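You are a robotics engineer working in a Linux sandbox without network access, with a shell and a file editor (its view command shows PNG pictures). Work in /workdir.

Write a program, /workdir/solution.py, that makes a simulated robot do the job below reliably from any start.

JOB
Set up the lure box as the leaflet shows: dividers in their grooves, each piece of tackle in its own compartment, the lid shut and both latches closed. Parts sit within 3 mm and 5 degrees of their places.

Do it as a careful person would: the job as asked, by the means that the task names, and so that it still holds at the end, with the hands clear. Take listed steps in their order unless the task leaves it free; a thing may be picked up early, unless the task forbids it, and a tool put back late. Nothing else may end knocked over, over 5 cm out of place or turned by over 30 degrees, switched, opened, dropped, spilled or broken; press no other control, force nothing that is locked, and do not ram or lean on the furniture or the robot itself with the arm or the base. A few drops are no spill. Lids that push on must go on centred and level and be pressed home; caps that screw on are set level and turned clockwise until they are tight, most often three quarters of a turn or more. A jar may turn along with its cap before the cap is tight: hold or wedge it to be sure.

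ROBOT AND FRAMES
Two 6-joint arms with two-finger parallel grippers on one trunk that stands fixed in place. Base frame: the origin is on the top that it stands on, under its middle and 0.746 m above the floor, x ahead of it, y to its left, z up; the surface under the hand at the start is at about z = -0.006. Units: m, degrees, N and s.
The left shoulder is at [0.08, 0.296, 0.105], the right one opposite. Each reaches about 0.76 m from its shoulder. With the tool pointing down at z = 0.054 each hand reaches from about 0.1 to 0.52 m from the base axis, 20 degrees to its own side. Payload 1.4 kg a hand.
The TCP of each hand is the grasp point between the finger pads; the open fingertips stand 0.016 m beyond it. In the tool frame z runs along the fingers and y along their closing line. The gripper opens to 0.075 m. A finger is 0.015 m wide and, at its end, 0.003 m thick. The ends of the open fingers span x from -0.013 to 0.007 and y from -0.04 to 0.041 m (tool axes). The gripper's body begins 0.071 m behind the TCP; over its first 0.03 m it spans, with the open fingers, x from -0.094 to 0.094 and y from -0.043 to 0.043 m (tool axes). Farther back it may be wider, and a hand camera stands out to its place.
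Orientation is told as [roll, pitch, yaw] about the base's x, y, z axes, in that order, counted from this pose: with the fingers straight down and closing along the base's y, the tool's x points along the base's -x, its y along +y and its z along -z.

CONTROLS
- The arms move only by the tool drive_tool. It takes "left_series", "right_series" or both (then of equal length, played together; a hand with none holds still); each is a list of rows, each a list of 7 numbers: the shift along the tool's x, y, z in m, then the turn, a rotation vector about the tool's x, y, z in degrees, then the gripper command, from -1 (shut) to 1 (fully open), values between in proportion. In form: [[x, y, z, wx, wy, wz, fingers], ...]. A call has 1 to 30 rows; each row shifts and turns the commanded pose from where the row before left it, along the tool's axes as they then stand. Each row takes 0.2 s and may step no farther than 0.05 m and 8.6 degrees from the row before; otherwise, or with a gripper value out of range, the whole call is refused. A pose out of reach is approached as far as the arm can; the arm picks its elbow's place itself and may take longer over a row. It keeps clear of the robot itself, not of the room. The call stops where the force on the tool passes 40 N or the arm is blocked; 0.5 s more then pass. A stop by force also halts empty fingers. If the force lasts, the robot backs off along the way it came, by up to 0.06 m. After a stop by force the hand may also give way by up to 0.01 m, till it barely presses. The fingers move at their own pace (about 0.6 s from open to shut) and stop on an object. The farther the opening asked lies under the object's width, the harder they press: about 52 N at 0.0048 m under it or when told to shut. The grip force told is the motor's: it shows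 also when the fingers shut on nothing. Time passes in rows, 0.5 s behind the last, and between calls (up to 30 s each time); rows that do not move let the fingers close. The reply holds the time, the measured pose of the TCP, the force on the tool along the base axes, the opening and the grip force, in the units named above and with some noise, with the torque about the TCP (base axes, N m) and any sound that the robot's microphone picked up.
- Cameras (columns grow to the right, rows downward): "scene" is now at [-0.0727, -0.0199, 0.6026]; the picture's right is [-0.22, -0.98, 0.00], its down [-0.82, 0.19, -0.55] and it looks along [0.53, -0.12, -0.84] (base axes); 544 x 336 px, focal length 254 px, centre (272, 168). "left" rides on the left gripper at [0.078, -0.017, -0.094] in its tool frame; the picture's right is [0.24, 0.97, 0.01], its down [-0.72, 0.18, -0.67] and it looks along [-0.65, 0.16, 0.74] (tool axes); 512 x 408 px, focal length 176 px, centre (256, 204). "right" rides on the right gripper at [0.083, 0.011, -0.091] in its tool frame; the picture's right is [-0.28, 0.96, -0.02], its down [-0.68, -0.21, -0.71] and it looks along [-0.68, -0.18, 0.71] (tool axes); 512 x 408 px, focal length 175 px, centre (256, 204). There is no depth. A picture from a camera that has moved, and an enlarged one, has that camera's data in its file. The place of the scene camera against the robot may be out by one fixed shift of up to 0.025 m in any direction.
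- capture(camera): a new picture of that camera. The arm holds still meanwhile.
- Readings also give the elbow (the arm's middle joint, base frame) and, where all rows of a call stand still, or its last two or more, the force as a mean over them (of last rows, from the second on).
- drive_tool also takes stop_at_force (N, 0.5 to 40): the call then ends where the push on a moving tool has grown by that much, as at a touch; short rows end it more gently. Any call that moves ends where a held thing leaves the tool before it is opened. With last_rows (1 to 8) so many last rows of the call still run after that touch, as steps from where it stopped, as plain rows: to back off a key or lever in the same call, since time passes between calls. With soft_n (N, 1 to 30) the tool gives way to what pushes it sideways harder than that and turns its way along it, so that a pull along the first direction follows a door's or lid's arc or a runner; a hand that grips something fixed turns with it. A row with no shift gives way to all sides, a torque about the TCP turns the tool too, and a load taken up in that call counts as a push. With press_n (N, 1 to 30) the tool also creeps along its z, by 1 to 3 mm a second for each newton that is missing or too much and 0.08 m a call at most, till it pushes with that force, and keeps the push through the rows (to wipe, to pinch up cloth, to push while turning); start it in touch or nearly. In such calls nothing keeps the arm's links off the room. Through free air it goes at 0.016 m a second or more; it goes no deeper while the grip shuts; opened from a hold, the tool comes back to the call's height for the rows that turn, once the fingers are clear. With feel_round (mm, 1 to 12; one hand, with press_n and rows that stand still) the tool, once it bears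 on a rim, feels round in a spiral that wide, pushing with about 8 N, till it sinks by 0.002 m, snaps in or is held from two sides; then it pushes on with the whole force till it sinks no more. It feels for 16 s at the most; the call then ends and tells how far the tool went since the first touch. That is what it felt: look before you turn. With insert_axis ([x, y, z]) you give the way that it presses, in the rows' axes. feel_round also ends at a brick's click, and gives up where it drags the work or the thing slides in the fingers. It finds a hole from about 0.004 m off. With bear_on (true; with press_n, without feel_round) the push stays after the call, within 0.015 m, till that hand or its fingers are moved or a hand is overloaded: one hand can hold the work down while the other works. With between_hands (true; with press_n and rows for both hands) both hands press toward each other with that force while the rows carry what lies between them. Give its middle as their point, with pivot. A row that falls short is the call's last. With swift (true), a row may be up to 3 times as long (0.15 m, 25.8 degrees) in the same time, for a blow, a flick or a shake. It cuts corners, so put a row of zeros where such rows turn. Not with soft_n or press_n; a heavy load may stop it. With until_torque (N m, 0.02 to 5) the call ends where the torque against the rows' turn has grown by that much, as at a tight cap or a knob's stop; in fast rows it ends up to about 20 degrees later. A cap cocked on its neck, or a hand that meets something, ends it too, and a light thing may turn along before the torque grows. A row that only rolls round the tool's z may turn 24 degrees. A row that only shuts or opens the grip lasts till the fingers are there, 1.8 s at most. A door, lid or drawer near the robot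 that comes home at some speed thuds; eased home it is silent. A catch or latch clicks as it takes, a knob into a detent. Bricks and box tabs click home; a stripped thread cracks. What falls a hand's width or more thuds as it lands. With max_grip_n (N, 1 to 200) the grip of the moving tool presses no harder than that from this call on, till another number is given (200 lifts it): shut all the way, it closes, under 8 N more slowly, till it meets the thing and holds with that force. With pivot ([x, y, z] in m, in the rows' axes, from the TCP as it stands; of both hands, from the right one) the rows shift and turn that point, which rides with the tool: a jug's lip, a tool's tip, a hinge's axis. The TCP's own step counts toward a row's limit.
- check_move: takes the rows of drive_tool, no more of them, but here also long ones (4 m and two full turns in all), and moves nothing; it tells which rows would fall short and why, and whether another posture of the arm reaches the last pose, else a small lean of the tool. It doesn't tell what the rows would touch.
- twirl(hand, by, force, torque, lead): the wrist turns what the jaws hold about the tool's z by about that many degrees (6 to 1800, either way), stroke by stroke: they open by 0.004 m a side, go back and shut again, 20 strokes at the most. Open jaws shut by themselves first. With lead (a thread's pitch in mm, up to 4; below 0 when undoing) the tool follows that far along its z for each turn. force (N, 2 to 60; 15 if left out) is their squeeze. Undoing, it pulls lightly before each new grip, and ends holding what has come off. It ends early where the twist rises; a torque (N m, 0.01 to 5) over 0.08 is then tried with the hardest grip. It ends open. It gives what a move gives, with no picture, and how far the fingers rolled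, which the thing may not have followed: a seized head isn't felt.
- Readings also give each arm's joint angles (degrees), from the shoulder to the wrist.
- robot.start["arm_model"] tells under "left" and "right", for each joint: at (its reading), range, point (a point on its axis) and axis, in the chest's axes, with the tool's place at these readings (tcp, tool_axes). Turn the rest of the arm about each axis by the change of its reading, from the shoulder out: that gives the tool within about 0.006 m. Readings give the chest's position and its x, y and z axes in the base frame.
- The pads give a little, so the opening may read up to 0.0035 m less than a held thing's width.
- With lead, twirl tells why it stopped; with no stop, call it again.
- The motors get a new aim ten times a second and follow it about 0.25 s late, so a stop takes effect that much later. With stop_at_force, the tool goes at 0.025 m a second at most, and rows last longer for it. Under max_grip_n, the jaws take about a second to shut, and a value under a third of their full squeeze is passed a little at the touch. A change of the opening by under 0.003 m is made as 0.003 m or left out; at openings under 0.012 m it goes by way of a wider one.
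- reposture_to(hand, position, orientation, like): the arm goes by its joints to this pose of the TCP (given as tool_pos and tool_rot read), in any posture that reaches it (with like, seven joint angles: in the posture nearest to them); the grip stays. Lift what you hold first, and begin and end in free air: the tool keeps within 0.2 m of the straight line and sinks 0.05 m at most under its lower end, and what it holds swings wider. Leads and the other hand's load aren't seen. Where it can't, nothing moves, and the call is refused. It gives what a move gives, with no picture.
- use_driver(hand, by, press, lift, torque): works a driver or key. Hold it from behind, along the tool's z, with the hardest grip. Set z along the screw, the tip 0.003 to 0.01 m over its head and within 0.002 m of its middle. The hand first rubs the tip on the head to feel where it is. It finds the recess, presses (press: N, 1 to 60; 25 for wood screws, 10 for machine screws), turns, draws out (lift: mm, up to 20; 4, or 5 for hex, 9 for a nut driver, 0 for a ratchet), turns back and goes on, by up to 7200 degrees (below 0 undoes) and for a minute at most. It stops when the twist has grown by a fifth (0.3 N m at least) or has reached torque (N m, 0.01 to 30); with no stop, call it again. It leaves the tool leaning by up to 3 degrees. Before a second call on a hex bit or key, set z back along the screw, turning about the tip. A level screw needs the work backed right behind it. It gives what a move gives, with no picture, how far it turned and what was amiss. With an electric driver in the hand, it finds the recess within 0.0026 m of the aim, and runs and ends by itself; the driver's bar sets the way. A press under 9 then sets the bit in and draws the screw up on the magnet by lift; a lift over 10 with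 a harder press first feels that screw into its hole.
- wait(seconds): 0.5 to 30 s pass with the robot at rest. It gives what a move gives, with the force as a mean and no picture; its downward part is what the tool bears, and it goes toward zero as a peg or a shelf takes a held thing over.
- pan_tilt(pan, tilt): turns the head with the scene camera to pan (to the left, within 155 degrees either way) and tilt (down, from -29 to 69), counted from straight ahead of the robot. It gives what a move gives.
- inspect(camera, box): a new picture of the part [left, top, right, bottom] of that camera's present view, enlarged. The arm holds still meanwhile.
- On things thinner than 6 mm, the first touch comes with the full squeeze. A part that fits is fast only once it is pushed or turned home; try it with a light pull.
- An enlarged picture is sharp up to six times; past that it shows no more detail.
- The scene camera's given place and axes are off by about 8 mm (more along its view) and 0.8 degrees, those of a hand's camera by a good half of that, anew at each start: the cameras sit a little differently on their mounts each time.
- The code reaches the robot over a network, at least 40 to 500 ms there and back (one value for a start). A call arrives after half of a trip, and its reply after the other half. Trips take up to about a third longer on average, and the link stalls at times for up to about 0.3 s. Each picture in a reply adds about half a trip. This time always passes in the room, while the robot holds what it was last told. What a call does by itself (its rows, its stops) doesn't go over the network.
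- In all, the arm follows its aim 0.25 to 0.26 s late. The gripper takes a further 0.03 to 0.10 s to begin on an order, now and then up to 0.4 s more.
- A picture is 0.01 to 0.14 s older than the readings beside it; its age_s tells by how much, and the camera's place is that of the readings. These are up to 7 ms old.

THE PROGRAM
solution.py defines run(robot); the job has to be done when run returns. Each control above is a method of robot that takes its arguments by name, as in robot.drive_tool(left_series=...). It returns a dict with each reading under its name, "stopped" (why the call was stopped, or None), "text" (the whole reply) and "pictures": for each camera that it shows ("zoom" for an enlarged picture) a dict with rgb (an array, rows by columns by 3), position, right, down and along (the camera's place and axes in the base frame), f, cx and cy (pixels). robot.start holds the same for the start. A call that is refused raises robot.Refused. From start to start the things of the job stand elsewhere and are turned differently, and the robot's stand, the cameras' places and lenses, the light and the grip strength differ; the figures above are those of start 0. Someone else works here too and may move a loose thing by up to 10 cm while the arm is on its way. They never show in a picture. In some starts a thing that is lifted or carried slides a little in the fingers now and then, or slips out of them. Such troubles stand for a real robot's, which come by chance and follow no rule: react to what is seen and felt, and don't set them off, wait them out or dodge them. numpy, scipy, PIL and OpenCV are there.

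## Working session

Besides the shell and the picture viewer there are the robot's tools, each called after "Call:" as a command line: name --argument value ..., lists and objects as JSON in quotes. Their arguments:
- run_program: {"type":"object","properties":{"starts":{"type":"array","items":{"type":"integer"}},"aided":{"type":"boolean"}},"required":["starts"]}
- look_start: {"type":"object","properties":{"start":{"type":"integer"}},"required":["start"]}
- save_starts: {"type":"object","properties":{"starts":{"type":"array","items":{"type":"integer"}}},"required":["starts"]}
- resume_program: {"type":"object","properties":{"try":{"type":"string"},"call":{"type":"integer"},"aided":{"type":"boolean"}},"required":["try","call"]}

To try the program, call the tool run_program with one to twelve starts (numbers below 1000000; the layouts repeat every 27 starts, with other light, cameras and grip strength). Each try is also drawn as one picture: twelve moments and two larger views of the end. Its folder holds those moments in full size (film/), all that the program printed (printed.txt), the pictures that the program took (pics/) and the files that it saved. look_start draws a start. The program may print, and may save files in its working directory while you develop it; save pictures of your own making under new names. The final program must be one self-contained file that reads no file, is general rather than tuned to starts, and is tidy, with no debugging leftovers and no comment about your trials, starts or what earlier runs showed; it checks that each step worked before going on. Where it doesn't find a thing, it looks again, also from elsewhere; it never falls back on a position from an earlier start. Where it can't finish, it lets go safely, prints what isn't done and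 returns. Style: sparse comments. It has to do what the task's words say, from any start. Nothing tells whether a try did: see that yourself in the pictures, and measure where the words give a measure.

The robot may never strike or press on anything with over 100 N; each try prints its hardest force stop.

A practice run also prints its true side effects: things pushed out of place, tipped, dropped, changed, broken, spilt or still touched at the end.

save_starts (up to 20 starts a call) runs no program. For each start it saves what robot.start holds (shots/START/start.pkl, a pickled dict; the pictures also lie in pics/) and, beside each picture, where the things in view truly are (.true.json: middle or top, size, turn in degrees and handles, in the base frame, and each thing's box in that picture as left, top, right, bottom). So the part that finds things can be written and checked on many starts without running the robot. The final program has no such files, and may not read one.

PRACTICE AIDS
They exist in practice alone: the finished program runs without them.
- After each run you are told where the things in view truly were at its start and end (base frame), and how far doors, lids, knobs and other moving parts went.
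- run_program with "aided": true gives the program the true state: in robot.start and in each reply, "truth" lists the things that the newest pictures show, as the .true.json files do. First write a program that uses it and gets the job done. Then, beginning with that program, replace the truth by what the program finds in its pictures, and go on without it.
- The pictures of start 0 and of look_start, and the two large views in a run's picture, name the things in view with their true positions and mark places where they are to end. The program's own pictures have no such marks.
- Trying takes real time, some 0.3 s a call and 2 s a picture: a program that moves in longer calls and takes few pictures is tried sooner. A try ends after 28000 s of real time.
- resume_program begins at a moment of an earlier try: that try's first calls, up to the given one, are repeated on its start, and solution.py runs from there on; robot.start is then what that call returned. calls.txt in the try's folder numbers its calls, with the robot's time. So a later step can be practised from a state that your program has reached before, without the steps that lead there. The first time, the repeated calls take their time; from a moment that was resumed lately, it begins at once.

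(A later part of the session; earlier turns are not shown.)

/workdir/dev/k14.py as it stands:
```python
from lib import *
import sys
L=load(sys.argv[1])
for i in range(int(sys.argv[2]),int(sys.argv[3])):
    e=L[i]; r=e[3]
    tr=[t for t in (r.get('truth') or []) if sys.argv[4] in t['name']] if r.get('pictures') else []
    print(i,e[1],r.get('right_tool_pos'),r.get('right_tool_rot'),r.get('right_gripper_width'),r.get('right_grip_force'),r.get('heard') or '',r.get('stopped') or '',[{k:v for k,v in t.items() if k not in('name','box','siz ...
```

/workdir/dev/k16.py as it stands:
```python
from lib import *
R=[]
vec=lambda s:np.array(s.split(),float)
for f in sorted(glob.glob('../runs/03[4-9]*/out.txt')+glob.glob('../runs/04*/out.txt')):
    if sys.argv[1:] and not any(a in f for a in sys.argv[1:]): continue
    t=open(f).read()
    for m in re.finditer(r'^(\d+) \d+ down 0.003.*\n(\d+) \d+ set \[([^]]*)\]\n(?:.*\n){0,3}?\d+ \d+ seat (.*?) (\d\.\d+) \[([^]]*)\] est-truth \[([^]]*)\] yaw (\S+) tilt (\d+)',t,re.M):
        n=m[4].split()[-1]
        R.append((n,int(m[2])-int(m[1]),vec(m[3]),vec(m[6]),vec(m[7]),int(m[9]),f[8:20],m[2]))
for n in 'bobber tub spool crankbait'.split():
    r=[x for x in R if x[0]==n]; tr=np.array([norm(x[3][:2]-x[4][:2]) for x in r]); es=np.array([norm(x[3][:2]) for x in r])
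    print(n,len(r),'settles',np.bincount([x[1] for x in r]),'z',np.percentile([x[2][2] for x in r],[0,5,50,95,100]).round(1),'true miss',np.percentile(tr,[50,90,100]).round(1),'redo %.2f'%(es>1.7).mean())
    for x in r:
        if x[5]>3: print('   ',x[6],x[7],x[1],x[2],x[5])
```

```bash
cd /workdir/dev; cat >> k16.py <<'E'
for n in 'bobber tub spool crankbait'.split():
    r=[x for x in R if x[0]==n and x[5]<4]; S=np.array([x[2][:2] for x in r]); E=np.array([x[3][:2] for x in r]); Tt=E-np.array([x[4][:2] for x in r])
    print(n,'set',S.mean(0).round(1),S.std(0).round(1),'est',E.mean(0).round(1),E.std(0).round(1),'true',Tt.mean(0).round(1),Tt.std(0).round(1),'true-set',(Tt-S).std(0).round(1))
E
python3 k16.py | tail -4; grep -h "seat .* tub" ../runs/040_start30[0346]/out.txt | cut -c1-130 | sed 's/  */ /g' | head -40; python3 k14.py 040_start300 296 304 xx; python3 k14.py 037_start242 466 477 xx
```

```text
bobber set [-0. -0.] [0.5 0.5] est [-0.2 -0.5] [1.1 0.9] true [-0.2 -0.5] [1.5 1.2] true-set [1.4 1.2]
tub set [-0. -0.] [0.4 0.5] est [ 0.  -0.3] [1.5 1.7] true [ 0.  -0.3] [1.5 1.7] true-set [1.3 1.5]
spool set [-0.1 -0. ] [0.4 0.3] est [-0.1  0.1] [0.6 1. ] true [-0.1  0.2] [0.7 1.5] true-set [0.6 1.4]
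crankbait set [ 0.  -0.1] [0.4 0.4] est [ 0.2 -0.1] [1.3 1. ] true [-1.7 -2.4] [1.5 1.3] true-set [1.4 1.2]
343 573 seat split shot tub 0.696 [-0.2 0.2 -0. 0. 0. 0. ] est-truth [ 0.9 0.2 -0. ] yaw 0.0 tilt 0
400 665 seat swivel tub 0.674 [ 2.5 2.3 -0.1 0. 0. 0. ] est-truth [ 0.9 0. -0.1] yaw 0.0 tilt 0
403 668 seat swivel tub 0.653 [ 2.4 2.4 -0.1 0. 0. 0. ] est-truth [ 0.7 0.1 -0.1] yaw 0.0 tilt 0
419 691 seat swivel tub 0.695 [-1.6 -0.7 -0.1 0. 0. 0. ] est-truth [ 1.5 -0.4 -0.1] yaw 0.0 tilt 0
422 694 seat swivel tub 0.715 [-1.7 -0.7 -0. 0. 0. -0. ] est-truth [ 1.3 -0.4 -0. ] yaw 0.0 tilt 0
438 717 seat swivel tub 0.672 [-0.1 1.6 -0.1 0. 0. 0. ] est-truth [ 1.8 0.4 -0.1] yaw 0.0 tilt 0
655 1150 seat split shot tub 0.622 [-1.3 0.7 -0. 0. 0. 0. ] est-truth [-0.6 0.3 -0. ] yaw 0.0 tilt 0
657 1150 seat swivel tub 0.720 [-1.1 2. -0.1 0. 0. 0. ] est-truth [ 0.2 -0.5 -0.1] yaw 0.0 tilt 0
664 1163 seat swivel tub 0.662 [-0.6 1.8 -0.1 0. 0. 0. ] est-truth [ 0.6 -0.8 -0.1] yaw 0.0 tilt 0
677 1182 seat swivel tub 0.690 [ 0.1 -0.8 -0.1 0. 0. -0. ] est-truth [ 0.4 -0.3 -0.1] yaw 0.0 tilt 0
386 668 seat split shot tub 0.647 [ 0.3 -0.2 -0.1 0. 0. -0. ] est-truth [ 0.2 0.6 -0.1] yaw 0.0 tilt 0
448 770 seat swivel tub 0.627 [ 1.5 -0.6 -0. 0. 0. 0. ] est-truth [ 1.2 0.4 -0. ] yaw 0.0 tilt 0
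600 1036 seat split shot tub 0.657 [-0.6 -0.3 -0. 0. 0. -0. ] est-truth [-0.8 0.6 -0. ] yaw 0.0 tilt 0
602 1036 seat swivel tub 0.586 [ 0.5 -0.5 -0.1 0. 0. 0. ] est-truth [ 0.1 0.5 -0.1] yaw 0.0 tilt 0
281 485 seat split shot tub 0.627 [ 0. -4.8 -0.1 0. 0. 0. ] est-truth [ 0.2 -0. -0.1] yaw 0.0 tilt 0
284 488 seat split shot tub 0.625 [ 0. -4.7 -0.1 0. 0. 0. ] est-truth [ 0.2 -0. -0.1] yaw 0.0 tilt 0
301 512 seat split shot tub 0.661 [-2.9 1. -0.1 0. 0. 0. ] est-truth [-0.2 -0. -0.1] yaw 0.0 tilt 0
304 516 seat split shot tub 0.660 [-2.9 1. -0.1 0. 0. 0. ] est-truth [-0.3 -0.1 -0.1] yaw 0.0 tilt 0
317 534 seat split shot tub 0.647 [-2.9 0.7 -0.1 0. 0. -0. ] est-truth [-0.2 -0.3 -0.1] yaw 0.0 tilt 0
320 538 seat split shot tub 0.654 [-2.9 0.7 -0.1 0. 0. -0. ] est-truth [-0.3 -0.3 -0.1] yaw 0.0 tilt 0
330 553 seat split shot tub 0.645 [-1.1 1.2 -0.1 0. 0. -0. ] est-truth [ 0.2 0.2 -0.1] yaw 0.0 tilt 0
440 702 seat split shot tub 0.673 [ 1. -1.5 -0.1 0. 0. 0. ] est-truth [-0.4 -0.3 -0.1] yaw 0.0 tilt 0
443 705 seat split shot tub 0.670 [ 1. -1.5 -0.1 0. 0. 0. ] est-truth [-0.5 -0.3 -0.1] yaw 0.0 tilt 0
457 722 seat split shot tub 0.675 [-2.3 -1.1 -0.1 0. 0. -0. ] est-truth [ 0.3 -0.6 -0.1] yaw 0.0 tilt 0
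460 725 seat split shot tub 0.704 [-2.4 -1.1 -0.1 0. 0. -0. ] est-truth [ 0.2 -0.4 -0.1] yaw 0.0 tilt 0
470 738 seat split shot tub 0.675 [ 0.1 -2. -0.1 0. 0. 0. ] est-truth [-0.4 -0.7 -0.1] yaw 0.0 tilt 0
473 740 seat split shot tub 0.686 [ 0.1 -2. -0.1 0. 0. 0. ] est-truth [-0.4 -0.7 -0.1] yaw 0.0 tilt 0
490 760 seat split shot tub 0.667 [ 1.4 3.2 -0.1 0. 0. 0. ] est-truth [ 0.4 -0.6 -0.1] yaw 0.0 tilt 0
493 762 seat split shot tub 0.681 [ 1.4 3.2 -0.1 0. 0. 0. ] est-truth [ 0.3 -0.6 -0.1] yaw 0.0 tilt 0
506 778 seat split shot tub 0.687 [-1.6 0. -0.1 0. 0. -0. ] est-truth [ 0. -0.4 -0.1] yaw 0.0 tilt 0
597 905 seat swivel tub 0.632 [-2.3 0.2 -0.1 0. 0. -0. ] est-truth [ 0.1 -0.8 -0.1] yaw 0.0 tilt 0
600 907 seat swivel tub 0.658 [-2.4 0.1 -0.1 0. 0. -0. ] est-truth [-0.1 -0.8 -0.1] yaw 0.0 tilt 0
618 928 seat swivel tub 0.609 [ 2.6 0.2 -0.1 0. 0. 0. ] est-truth [-0.2 -0.3 -0.1] yaw 0.0 tilt 0
621 930 seat swivel tub 0.612 [ 2.5 0.1 -0.2 0. 0. 0. ] est-truth [-0.2 -0.3 -0.2] yaw 0.0 tilt 0
631 943 seat swivel tub 0.642 [ 0.3 -0.3 -0.1 0. 0. 0. ] est-truth [ 0.5 -0.5 -0.1] yaw 0.0 tilt 0
1019 1539 seat split shot tub 0.662 [-2.2 0.2 -0. 0. 0. 0. ] est-truth [ 0.5 0.6 -0. ] yaw 0.0 tilt 0
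1021 1539 seat swivel tub 0.586 [-0. -0.2 -0.1 0. 0. 0. ] est-truth [ 0.8 0.4 -0.1] yaw 0.0 tilt 0
296 drive_tool [0.1746, -0.1547, 0.0279] [1.9, -14.3, -50.1] 0.0298 10.1   []
297 drive_tool [0.176, -0.1554, 0.0278] [2.0, -14.4, -50.8] 0.0298 10.3   []
298 drive_tool [0.177, -0.1568, 0.0274] [1.8, -14.4, -50.9] 0.0298 9.8   []
299 drive_tool [0.1762, -0.1553, 0.0287] [2.1, -14.4, -50.4] 0.0298 10.5   []
300 drive_tool [0.1754, -0.1555, 0.028] [2.1, -14.3, -50.2] 0.0298 10.1   []
301 drive_tool [0.1753, -0.1555, 0.028] [2.0, -14.3, -50.2] 0.0377 0.1   []
302 drive_tool [0.1742, -0.1576, 0.0672] [1.3, -14.4, -49.5] 0.0377 0.0   []
303 capture None None None None   []
466 drive_tool [0.297, -0.1561, 0.0404] [3.0, -14.8, -63.1] 0.0299 13.2   []
467 drive_tool [0.2963, -0.1532, 0.0303] [3.2, -14.9, -62.8] 0.0299 13.6   []
468 drive_tool [0.2956, -0.1518, 0.0282] [3.3, -14.8, -62.6] 0.0299 13.2   []
469 drive_tool [0.2966, -0.1532, 0.0276] [3.2, -14.7, -62.9] 0.0299 13.3   []
470 drive_tool [0.2969, -0.153, 0.0273] [3.2, -14.7, -62.9] 0.0299 13.3   []
471 drive_tool [0.297, -0.1539, 0.0282] [3.2, -14.6, -63.1] 0.0299 13.0   []
472 drive_tool [0.298, -0.1535, 0.0297] [3.2, -14.6, -63.1] 0.0299 13.1   []
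473 drive_tool [0.2982, -0.1531, 0.0313] [3.7, -14.6, -63.2] 0.0299 13.6   []
474 drive_tool [0.2983, -0.1532, 0.0309] [3.6, -14.5, -63.2] 0.0299 13.2   []
475 drive_tool [0.2983, -0.1533, 0.0309] [3.6, -14.5, -63.2] 0.038 0.1   []
476 drive_tool [0.2973, -0.1542, 0.0703] [3.1, -14.6, -63.1] 0.038 0.0   []
```

```bash
cd /workdir; ls; ls dev | head -100; wc -l dev/p*.py
```

```text
dev
pics
runs
shots
solution.py
start0
armcal2.pkl
b1.py
b10.py
b11.py
b12.py
b13.py
b2.py
b3.py
b4.py
b5.py
b6.py
b7.py
b8.py
b9.py
bt.py
c1.pkl
c1.py
c2.py
c3.py
c4.pkl
c4.py
c4b.py
c5.pkl
c5.py
c6.py
c7.py
c8.py
c9.py
cx.pkl
d1.py
dbg.py
e1.py
e2.py
e3.py
e4.py
e5.py
e6.py
ed.py
f1.py
f2.py
fake.py
final.sh
fr.py
fr2.py
fr3.py
fr4.py
fr5.py
fr6.py
g1.py
g2.py
g3.py
g4.py
g5.py
g6.py
g7.py
g8.py
g9.py
h1.py
h2.py
h3.py
h4.py
h5.py
j1.py
j2.py
j3.py
k1.py
k10.py
k11.py
k12.py
k13.py
k14.py
k15.py
k16.py
k17.py
k2.py
k3.py
k4.py
k5.py
k6.py
k7.py
k8.py
k9.py
layouts.pkl
layouts.py
lib.py
logwrap.py
m1.py
m2.py
m3.py
m4.py
m5.py
m6.py
m7.py
m8.py
mk.sh
mksim.py
mont.py
old_p2.py
old_p2b.py
old_p7.py
   175 dev/p0_core.py
   110 dev/p1_body.py
   102 dev/p2_see.py
   152 dev/p3_lines.py
   445 dev/p4_rig.py
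   209 dev/p5_find.py
    89 dev/p5_match.py
   407 dev/p6_scene.py
   248 dev/p7_plan.py
   690 dev/p8_job.py
    22 dev/p9_run.py
    38 dev/probe2.py
  2687 total
```

```bash
cd /workdir/dev; cat p8_job.py | head -520
```

```text
# ---------------------------------------------------------------- the job

class Job:
    def __init__(self, robot):
        self.rig = Rig(robot)
        self.scene, self.known, self.arms = Scene(self.rig), self.rig.known, self.rig.arms
        self.overview, self.homes, self.fitted, self.begun = None, {}, {}, set()
        self.held, self.hold, self.origin, self.offset = None, None, None, pose()

    # moving about

    def go(self, arm, goal):
        """Moves through free air to a tool pose or to joint angles."""
        if arm.adrift:
            self.travel(arm, arm.parked)
            arm.anchor()
        self.travel(arm, goal if np.ndim(goal) == 1 else arm.solve(goal, -1))

    def travel(self, arm, q):
        load = moved(inv(grasp(self.held, pose(), self.hold)), self.held.balls) if self.held and self.hold.arm is arm else None
        for _ in range(6):
            space = self.scene.space(arm, max(arm.width, arm.opening), load)
            if space.gaps(arm.q)[0] < 0:
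                arm.glide(shifted(arm.T, 0.03 * unit(UP - arm.T[:3, 2])))
            way = None if q is None else space.route(arm.q, q, 0.028) or space.route(arm.q, q, 0.012, arm.trail)
            if way is None:
                break
            stopped = arm.follow(way[1:], 0.04 if load is None else 0.03, rest=3)
            log('go', arm.side, q.round(), len(way), stopped)
            if not stopped:
                arm.trail = (arm.trail + way)[-60:]
                return
            if stopped != BARRED:
                raise Trouble('the %s arm was stopped: %s' % (arm.side, stopped))
        if way is None and q is not None and q is not arm.parked:
            arm.shunned.append(q)
        raise Trouble('there is no free way for the %s arm' % arm.side)

    def raise_arms(self):
        for arm in self.arms.values():
            T, turn = arm.T, rz(arm.q[0])
            lifts = [arm.solve(pose(T[:3, 3] + 0.05 * UP, turn @ ry(-a) @ turn.T @ T[:3, :3])) for a in (0, 10, 20, 30)]
            arm.follow([q for q in lifts if q is not None][:1] + [np.r_[arm.q[0], RAISED], arm.parked])
        return True

    def park(self, but=None):
        for arm in self.arms.values():
            if arm is not but and np.abs(arm.q - arm.parked).max() > 5:
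                self.go(arm, arm.parked)

    def use(self, arm):
        self.park(but=arm)
        if not arm.calibrated:
            self.calibrate(arm)

    # looking about

    def face(self, point, turn=0.0, tilt=58.0):
        return self.rig.turn_head(deg(np.arctan2(point[1], point[0] + 0.16)) + turn, tilt)

    def box_outline(self, scale=1.1):
        return corners(block(self.scene.B, -scale * BOX * [1, 1, 0], scale * BOX))

    def find_box(self):
        """Looks for the box with the head; once it is known, near where it was. Returns the view of it."""
        scene, views, first = self.scene, [], self.overview is None
        before = scene.B
        self.park()
        for turn in (0, -40, 40, -80, 80) if first else (0, -25, 25):
            views.append(self.rig.turn_head(turn - 15, 52) if first else self.face(before[:3, 3], turn))
            rough = scene.find_box(views, [0.25, 0, 0], 0.9) if first else scene.find_box(views, before[:3, 3], 0.2)
            if rough is None:
                continue
            view = self.face(rough[:3, 3])
            again = scene.find_box([view], rough[:3, 3], 0.35 if first else 0.2)
            T = rough if again is None else again
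            self.known.reset_box(T if first or T[:3, 0] @ before[:3, 0] > 0 else T @ pose(R=rz(180)))
            near = self.rig.close_up(view, self.box_outline(1.2))
            if not first:
                self.sight_lid(near)
            if self.known.learn_box(near, scene.bands, 0.02, 0.3) > 0.3:
                view.T = self.known.camera(view)
                return view
            self.known.reset_box(before)
        raise Trouble('the lure box is not to be seen')

    def survey(self):
        scene, views = self.scene, [self.find_box()]
        self.overview = self.rig.close_up(views[0], ring(0.5, 0) + scene.B[:3, 3], 9)
        views += [self.face(scene.B[:3, 3], 45, 55), self.face(scene.B[:3, 3], 0, 35)]
        if not scene.find_furniture(views):
            scene.find_furniture(views + [self.face(scene.B[:3, 3], -35, 40)])
        self.face(scene.B[:3, 3])
        self.calibrate(self.arms['right'])
        self.overview.T = self.known.camera(self.overview)
        self.locate(scene.tackle + ['rack'], [self.overview])
        return True

    def viewpoints(self, arm, points, count, share=0.85):
        """Joint settings from which the hand's camera sees these points."""
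        rng, space, mount = np.random.default_rng(0), self.scene.space(arm, OPEN), self.known.hand_camera(arm.side)
        view, middle, found = View(self.rig.lenses[arm.side], arm.T @ mount), points.mean(0), []
        for part in arm.parts()[:6]:
            view.hide(part)
        screens = [lid_block(self.scene.B, self.scene.lid)] * (self.scene.lid > 0) + FRAME
        for far in np.maximum(np.linspace(0.14, 0.5, 15000), 0.27):
            eye = middle + rng.uniform([-far, -far, far / 2], [far, far, far / 2 + 0.16])
            R = rot(rng.normal(size=3) * [0.45, 0.45, 0]) @ rz(rng.uniform(0, 360)) @ DOWN
            view.T = pose(eye, R @ mount[:3, :3])
            if R[2, 2] < -0.55 and view.shows(view.project(points), 5).mean() >= share:
                q = arm.solve(view.T @ inv(mount), 5)
                if q is not None and not behind(middle[None], eye, screens)[0] and space.clearance(q) > 0.035:
                    found.append(q)
            if len(found) >= (count if far < 0.28 else count / 3):
                break
        return found

    def calibrate(self, arm):
        """Looks at the box from many sides, which tells the errors of the arm's joints and of its camera."""
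        options, before, bands = self.viewpoints(arm, self.box_outline(), 60), copy.deepcopy(self.known), self.scene.bands
        views, fits = [], []
        for _ in range(min(14, len(options))):
            spread = [min([norm((q - view.q) * [1, 1.5, 1.5, 1, 1, 0.4]) for view in views] or [-norm(q - arm.q)]) for q in options]
            try:
                self.go(arm, options.pop(int(np.argmax(spread))))
            except Trouble:
                continue
            views.append(self.rig.close_up(self.rig.wide(arm.side), self.box_outline(1.12 if any(fits) else 1.35)))
            fits.append(self.known.learn_next(views[-1], bands, np.count_nonzero(fits)))
            if np.count_nonzero(fits) == 8:
                break
        log('cal', np.array(fits))
        # A first view that fits the wrong edges spoils the others, so other orders are tried too.
        for first in (2, 4, 6) * any(fit < 0.47 for fit in fits):
            other, again = copy.deepcopy(before), []
            for view in views[first:] + views[:first]:
                again.append(other.learn_next(view, bands, np.count_nonzero(again)))
            log('cal', np.array(again))
            if sum(again) > sum(fits):
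                self.known.x, self.known.cov, fits = other.x, other.cov, again
        if np.count_nonzero(fits) < 4:
            if arm.side == 'left':
                self.rig.able.remove(arm)
            raise Trouble('the %s hand gets no good view of the box' % arm.side)
        arm.calibrated = True

    def look_over(self):
        """A fine view of the table with the arms out of the way; the last such view while something is held."""
        if not self.held:
            self.park()
            self.overview = self.rig.close_up(self.face(self.scene.B[:3, 3]), ring(0.5, 0) + self.scene.B[:3, 3], 4)
            self.scene.refresh(self.overview)
        return self.overview

    def look_into_box(self):
        scene, arm = self.scene, self.arms['right']
        self.use(arm)
        points = apply(scene.B, lattice(np.linspace(-0.13, 0.13, 6), [-0.07, 0, 0.07], [0.025]))
        self.go(arm, min(self.viewpoints(arm, points, 40, 1.0) or [arm.q],
                         key=lambda q: norm((arm.tool(q) @ self.known.mount[arm.side])[:3, 3] - scene.B[:3, 3] - 0.27 * UP)))
        wide = self.rig.wide(arm.side)
        if not self.sight_box(wide):
            self.find_box()
            raise Trouble('the box is not where it was')
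        return wide

    def look_around(self, centre):
        """Views of the table from the head, then from a hand for what the head has not seen, beginning near centre."""
        yield self.rig.close_up(self.face(centre), ring(0.17, 0) + centre, 2)
        self.park()
        P = lattice(np.arange(-0.05, 0.8, 0.04), np.arange(-0.8, 0.45, 0.04), [self.scene.z + 0.015])
        box = [block(self.scene.B, BOX * [-1, -1, 0], BOX), lid_block(self.scene.B, self.scene.lid)]
        P = P[self.scene.open_to(P, 0.015, box) & (norm(P - ARM_BASE['right'], axis=1) < 0.8)]

        def unseen(view, radius):
            return P[behind(P, view.T[:3, 3], box) | ~view.shows(view.project(P[:, None] + ring(radius, 0, 6))).all(1)]

        for turn in (-45, 40, 0):
            view = self.rig.close_up(self.face(self.scene.B[:3, 3], turn, 60), P, 4)
            yield view
            P = unseen(view, 0.03) if turn else P
        for _ in range(8):
            crowd = (norm(P[:, None] - P, axis=2) < 0.1).sum(1)
            target = P[np.argmax(np.minimum(crowd, 12) * np.exp(-norm(P - centre, axis=1) / 0.25))] if len(P) else centre
            for arm in self.rig.able:
                options = self.viewpoints(arm, ring(0.1, 0) + target, 12)
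                if options:
                    self.use(arm)
                    self.go(arm, min(options, key=lambda q: norm((arm.tool(q) @ self.known.mount[arm.side])[:2, 3] - target[:2])))
                    view = self.rig.close_up(self.rig.wide(arm.side), ring(0.25, 0) + target, 4)
                    yield view
                    P = unseen(view, 0.02)
                    break
            P = P[norm(P - target, axis=1) > 0.05]

    def locate(self, things, views=()):
        """Finds pieces of tackle, or the 'rack', anywhere on the table; first those that might pass for others."""
        scene, missing = self.scene, sorted(things, key=lambda t: getattr(t, 'mark', None) not in ('pink', 'orange'))
        last = scene.rack if missing == ['rack'] else missing[0].T
        for view in itertools.chain(views, self.look_around((scene.B if last is None else last)[:3, 3])):
            missing = [t for t in missing if not (scene.find_rack([view], scene.B[:3, 3], 0.65) if t == 'rack' else
                                                  scene.find_tackle(t, [view], scene.B[:3, 3], 0.8))]
            if not missing:
                break
        self.face(scene.B[:3, 3])
        return not missing

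    def sight_box(self, view, hidden=()):
        """Follows the box, which slides easily."""
        seen, known, bands = view.without(hidden), self.known, self.scene.bands
        known.loosen_box(0.001, 0.4)
        bumped = copy.deepcopy(known)
        bumped.loosen_box(0.006, 2.5)
        before = self.scene.B  #D
        far = bumped.learn_box(seen, bands, 0.015)
        near = known.learn_box(seen, bands, 0.004, max(0.4, far - 0.04))
        if far > 0.4 and near <= max(0.4, far - 0.04):
            known.x, known.cov = bumped.x, bumped.cov
        log('box', view.camera, near, far, local(before, self.scene.B))
        view.T = seen.T
        return max(near, far) > 0.4

    def sight_lid(self, view):
        """Tells a shut lid from an open one by the edges that fit better."""
        opened, shut = (self.known.learn_box(view, bands, 0.015, np.inf) for bands in (box_bands, shut_box_bands))
        log('lid', opened, shut)
        self.scene.lid = 0.0 if shut > opened else LID_OPEN

    # taking and placing

    def take(self, thing, hold):
        """Closes the fingers on the thing, unless a closer look shows it in its place. Returns whether they did."""
        scene, arm, boxed = self.scene, hold.arm, thing.seat is not None
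        self.use(arm)
        arm.opening = opening = min(OPEN, thing.width + (0.007 if boxed else thing.slack))
        self.go(arm, shifted(grasp(thing, scene.where(thing), hold), hold.out))
        before, failed, thing.failed = scene.where(thing), thing.failed, (*thing.failed, hold)
        self.sight(thing, arm)
        if thing.done:
            return False
        T = scene.where(thing)
        again = rated(thing, T, hold, grip_space(scene, thing, arm, boxed), boxed)
        log('take', thing.name, hold.merit, arm.side, hold[2:5], again and again.merit, 'moved', local(before, T), check(self, thing, T))
        if apart(before, T) > 0.015:
            thing.failed = failed
        if again is None or again.merit < min(hold.merit - 2, 6) or apart(before, T) > 0.015:
            raise Trouble('the %s is not where it was' % thing.name)
        G = grasp(thing, T, hold)
        stopped = arm.glide(shifted(G, 0.85 * hold.out), G, step=0.008)
        miss = np.inf if stopped or apart(arm.T, G) > 0.009 else arm.settle(G, 0.001, 3)
        if miss < 0.005:
            arm.set_fingers(0, thing.squeeze)
        log('gripped', stopped, miss, arm.width * 1000, self.rig.reply[arm.side + '_wrist_force'])
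        if not arm.has(thing):
            arm.set_fingers(opening)
            arm.glide(shifted(G, hold.out))
            arm.adrift |= miss > 0.005
            raise Trouble('the fingers did not get hold of the %s' % thing.name)
        self.offset, thing.failed = offset_in(arm.T, G), ()
        return True

    def sight(self, thing, arm):
        """Measures a thing below the hand."""
        scene, T, wide = self.scene, self.scene.where(thing), self.rig.wide(arm.side)
        if thing.slot is not None:
            scene.refresh(wide)
            if not scene.sight_rack([wide]):
                self.locate(['rack'], [wide])
                raise Trouble('the dividers are not where they were')
            return
        if isinstance(thing, Handle):
            if not self.sight_box(wide):
                self.find_box()
            return
        if thing.seat is not None:
            self.sight_box(wide)
            if self.sight_seat(thing, wide) <= thing.fair:
                thing.seat = None
                raise Trouble('the %s is not where it was' % thing.name)
            return
        scene.refresh(wide, but=thing)
        near = self.rig.close_up(wide, moved(T, thing.balls + [0, 0, 0, 0.02]))
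        seen, quality = scene.fit_lying(thing, [near], T)
        log('sight', quality)
        if quality < thing.good and (scene.find_tackle(thing, [near], T[:3, 3], 0.04, quality) or
                                     scene.find_tackle(thing, [wide], T[:3, 3], 0.15, quality + 0.1)):
            return
        if quality > thing.fair:
            thing.T = scene.fit_depth(thing, near, seen, quality)
        else:
            self.locate([thing])
            raise Trouble('the %s is not where it was' % thing.name)

    def lift(self, thing, hold):
        G = grasp(thing, self.scene.where(thing), hold)
        self.held, self.hold, self.origin = thing, hold, self.scene.where(thing)
        thing.T = thing.seat = thing.slot = None
        hold.arm.glide(shifted(G, hold.out))
        self.keep(thing, hold.arm)

    def keep(self, thing, arm):
        """Makes sure that the thing is still in the hand."""
        if arm.width < 0.0006:
            log('LOST', thing.name, arm.width, self.rig.reply['text'][-300:])
            self.held = None
            raise Trouble('the %s slipped from the fingers' % thing.name)

    def put_aside(self, thing, hold):
        """Sets the held thing down on the table, to be taken anew."""
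        scene, boxed = self.scene, self.scene.in_box(self.origin)
        _, legs, stop = stopover(scene, thing, *self.ends(thing), scene.free_spots(self.overview)) if boxed else (0, [[hold]], self.origin)
        if legs:
            self.set_down(thing, legs[0][-1], stop)

    def recover(self, thing):
        """Looks for a thing that has got lost, in the box and then on the table. Returns whether it was found."""
        wide, scene, thing.seat = self.look_into_box(), self.scene, thing.place
        if thing in scene.tackle:
            thing.seat = inv(scene.B) @ scene.find_in_box(thing, self.rig.close_up(wide, self.box_outline(1), 4))
        if self.sight_seat(thing, wide) > thing.good:
            return True
        thing.seat, thing.done = None, False
        return thing in scene.tackle and self.locate([thing])

    def bring(self, thing, hold, T):
        """Carries the held thing to just above the pose T."""
        try:
            self.go(hold.arm, shifted(grasp(thing, T, hold), hold.out))
        finally:
            self.keep(thing, hold.arm)

    def sight_held(self, thing, hold, over_box):
        """Measures how the thing sits in the fingers, and the box if it is below. Returns False if the box has gone."""
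        arm, G = hold.arm, grasp(thing, pose(), hold)
        before = arm.T @ self.offset @ inv(G)
        near, load = moved(before, thing.balls + [0, 0, 0, 0.015]), [thing.solid(before)]
        wide = self.rig.wide(arm.side)
        if over_box and not self.sight_box(wide, load):
            self.find_box()
            return False
        views = [self.rig.close_up(wide, near)]
        if over_box:
            views.append(self.rig.close_up(self.rig.wide('scene'), np.vstack([near[:, :3], self.box_outline()]), 2))
            if not self.sight_box(views[1], load):
                views.pop()
        T, quality = self.scene.fit_held(thing, views, before, arm.T @ pose(PAD))
        log('held', quality, local(before, T), check(self, thing, T))
        if quality > thing.fair:
            self.offset = inv(arm.T) @ T @ G
        if thing in self.scene.tackle and abs(rotvec(self.offset[:3, :3])[1]) > rad(9):
            turned = min((hold._replace(tilt=tilt) for tilt in TILTS), key=lambda h: norm(gap(arm.T, grasp(thing, T, h))[3:]))
            if turned.tilt != hold.tilt:
                self.hold, self.offset = turned, inv(arm.T) @ grasp(thing, T, turned)
                raise Trouble('the %s has turned in the fingers' % thing.name)
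        return True

    def sight_seat(self, thing, wide, within=0.0017):
        """Measures a thing in the box. Returns how well its outline fits."""
        scene, T = self.scene, self.scene.where(thing)
        near = self.rig.close_up(wide, moved(T, thing.balls + [0, 0, 0, 0.015]))
        if isinstance(thing, Divider):
            T, quality = scene.outline(thing, [near], T, [0.001, 0.0005, 0.002, 0.01, 0.01, 0.02])
        else:
            T, quality = scene.fit_lying(thing, [near], T)
        log('seat', thing.name, quality, local(scene.B @ thing.place, T), check(self, thing, T))
        if quality > thing.fair:
            thing.seat = inv(scene.B) @ T
            miss = gap(thing.place, thing.seat)
            thing.done = norm(miss[:2]) < within and miss[2] < within + 0.0008 and norm(miss[3:]) < rad(3)
        return quality

    def let_go(self, thing, hold):
        arm, self.held = hold.arm, None
        arm.set_fingers(thing.width + 0.007)
        arm.glide(shifted(arm.T, 0.8 * hold.out), rest=2)

    def tool_for(self, thing, hold, T):
        """The tool's pose that has the held thing at T."""
        return grasp(thing, T, hold) @ inv(self.offset)

    def set_down(self, thing, hold, T):
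        self.bring(thing, hold, T)
        self.sight_held(thing, hold, False)
        arm, P, G = hold.arm, self.tool_for(thing, hold, T), grasp(thing, T, hold)
        q = arm.solve(P, 0)
        if q is None or min(grip_space(self.scene, thing, arm, False).gaps(q)) < 0.002:
            P = pose(apply(P, PAD) + 0.015 * norm(gap(P, G)[3:]) * UP, G[:3, :3]) @ pose(-PAD)
        if arm.glide(shifted(P, 0.01 * UP), shifted(P, -0.0015 * UP), step=0.005, rest=3) or gap(P, arm.T)[2] > 0.007:
            arm.glide(shifted(P, hold.out))
            self.scene.avoided.append(drum(T, 0.01, 0, 0.01))
            raise Trouble('the %s does not come down onto the table' % thing.name)
        self.let_go(thing, hold)
        thing.T = T

    def lower(self, arm, P):
        """Comes down to just above the pose P. Returns whether nothing was in the way."""
        arm.settle(shifted(P, 0.044 * UP), 0.0006, 6)
        log('hover', gap(P, arm.T)[:3] @ self.scene.B[:3, :3] * 1000)
        for height, step in ((0.031, 0.004), (0.014, 0.006), (0.003, 0.004)):
            goal = shifted(P, height * UP)
            stopped = arm.glide(goal, step=step)
            log('down', height, stopped, gap(goal, arm.T)[:3] @ self.scene.B[:3, :3] * 1000, self.rig.reply[arm.side + '_wrist_force'])
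            if not stopped and 0.003 < gap(goal, arm.T)[2] < 0.006:
                arm.settle(goal, 0.002, 1)
            if stopped or gap(goal, arm.T)[2] > 0.0035:
                return False
        return True

    def leave(self, thing, hold, P):
        """Sets the thing on the box's floor at the tool pose P, lets go and checks how it sits."""
        arm = hold.arm
        if isinstance(thing, Divider):
            for depth in (0.006, 0.012, 0.02):
                stopped = arm.glide(shifted(P, -depth * UP), step=0.004)
                log('home', gap(P, arm.T)[:3] @ self.scene.B[:3, :3] * 1000, self.rig.reply[arm.side + '_wrist_force'])
                if stopped or gap(P, arm.T)[2] < 0.0018:
                    break
            arm.glide(P, step=0.003)
        else:
            arm.settle(shifted(P, 0.0015 * UP), 0.0007, 7)
        log('set', gap(P, arm.T)[:3] @ self.scene.B[:3, :3] * 1000)
        self.let_go(thing, hold)
        thing.seat = thing.place
        self.sight(thing, arm)

    def set_in(self, thing, hold):
        """Lowers the held thing into its place in the box."""
        scene, arm = self.scene, hold.arm
        nudges = [[0, 0.0015], [0, -0.0015], [0.0012, 0], [-0.0012, 0], [0, 0.003], [0, -0.003]] * isinstance(thing, Divider)
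        for nudge in [[0, 0], [0, 0]] + nudges:
            if norm(gap(arm.T, shifted(grasp(thing, scene.B @ thing.place, hold), hold.out))[:3]) > 0.012:
                self.bring(thing, hold, scene.B @ thing.place)
            if self.sight_held(thing, hold, True):
                P = self.tool_for(thing, hold, scene.B @ pose([*nudge, 0]) @ thing.place)
                if self.lower(arm, P) and arm.has(thing):
                    return self.leave(thing, hold, P)
                arm.glide(shifted(P, hold.out), rest=2)
                self.keep(thing, arm)
        if not nudges:
            self.put_aside(thing, hold)
        raise Trouble('the %s does not go into its place' % thing.name)

    def move_on(self, thing, legs, stop):
        """Takes the thing to its place in the box, or to a stop on the table."""
        _, first, last = legs[0]
        if self.held is not thing:
            if not self.take(thing, first):
                return
            if stop is None and thing in self.scene.tackle and thing.seat is not None and apart(thing.seat, thing.place) < 0.012:
                P = self.tool_for(thing, first, self.scene.B @ thing.place)
                first.arm.glide(shifted(P, 0.004 * UP), step=0.004)
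                return self.leave(thing, first, P)
            self.lift(thing, first)
        if stop is None:
            self.set_in(thing, last)
        else:
            self.set_down(thing, last, stop)

    def ends(self, thing):
        """The holds on a thing where it is, and those at its place."""
        scene = self.scene
        firsts = [self.hold] if self.held is thing else holds(scene, thing, scene.where(thing), thing.seat is not None)
        return firsts, holds(scene, thing, scene.B @ thing.place, True)

    def slide(self, body, goals, worth, spared=None):
        """Slides the box or the rack over the table, first clearing its way. Returns whether a slide was to be had."""
        scene, view = self.scene, self.look_over()
        movable = [t for t in scene.tackle if t is not spared and t.T is not None and top(holds(scene, t, t.T, False)) > 3]
        plan = best_slide(scene, body, goals, worth, view, movable)
        if plan is None:
            log('NO SLIDE', body)
            return False
        log('SLIDE', body, plan.merit, local(scene.pose_of(body), plan.goal), plan.hold[2:5], plan.hold.merit, [t.name for t in plan.in_the_way])
        self.homes.setdefault(body, scene.pose_of(body))
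        lane = [around(moved(T, OUTLINES[body])) for T in between(scene.pose_of(body), plan.goal, 4)]
        for thing in plan.in_the_way:
            _, legs, stop = stopover(scene, thing, *self.ends(thing), scene.free_spots(view, lane))
            if not legs:
                raise Trouble('the %s is in the way of the %s' % (thing.name, body))
            self.move_on(thing, legs, stop)
        handle, hold, arm = plan.handle, plan.hold, plan.hold.arm
        self.take(handle, hold)
        grip = inv(scene.pose_of(body)) @ grasp(handle, scene.where(handle), hold)
        arm.glide(*[T @ grip for T in between(scene.pose_of(body), plan.goal, 12)[1:]], step=0.005, rest=2)
        log('slid', local(plan.goal @ grip, arm.T), self.rig.reply[arm.side + '_wrist_force'])
        T = arm.T @ inv(grip)
        T = pose([*T[:2, 3], scene.z], rz(yaw_of(T)))
        if body == 'box':
            self.known.move_box(T)
            self.known.loosen_box(0.005, 3)
        else:
            scene.rack = T
        self.let_go(handle, hold)
        self.sight(handle, arm)
        log('after', local(plan.goal, scene.pose_of(body)))
        return True

    def begin(self, stroke, styles, opening, skip):
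        """Brings an arm to the start of a stroke. Returns the arm and the stroke's poses."""
        found = strokes(self.scene, stroke, styles, opening, skip)
        if not found:
            raise Trouble('no arm reaches it')
        _, arm, style = found[0]
        log('stroke', stroke.__name__, found[0].merit, arm.side, style)
        self.use(arm)
        arm.opening = opening
        for _ in range(3):
            self.go(arm, stroke(self.scene.B, *style)[0])
            if not self.sight_box(self.rig.wide(arm.side)):
                self.find_box()
            poses = stroke(self.scene.B, *style)
            if norm(gap(arm.T, poses[0])[:3]) < 0.012:
                return arm, poses
        raise Trouble('the box does not stay put')

    # the steps

    def fit_divider(self, groove):
```

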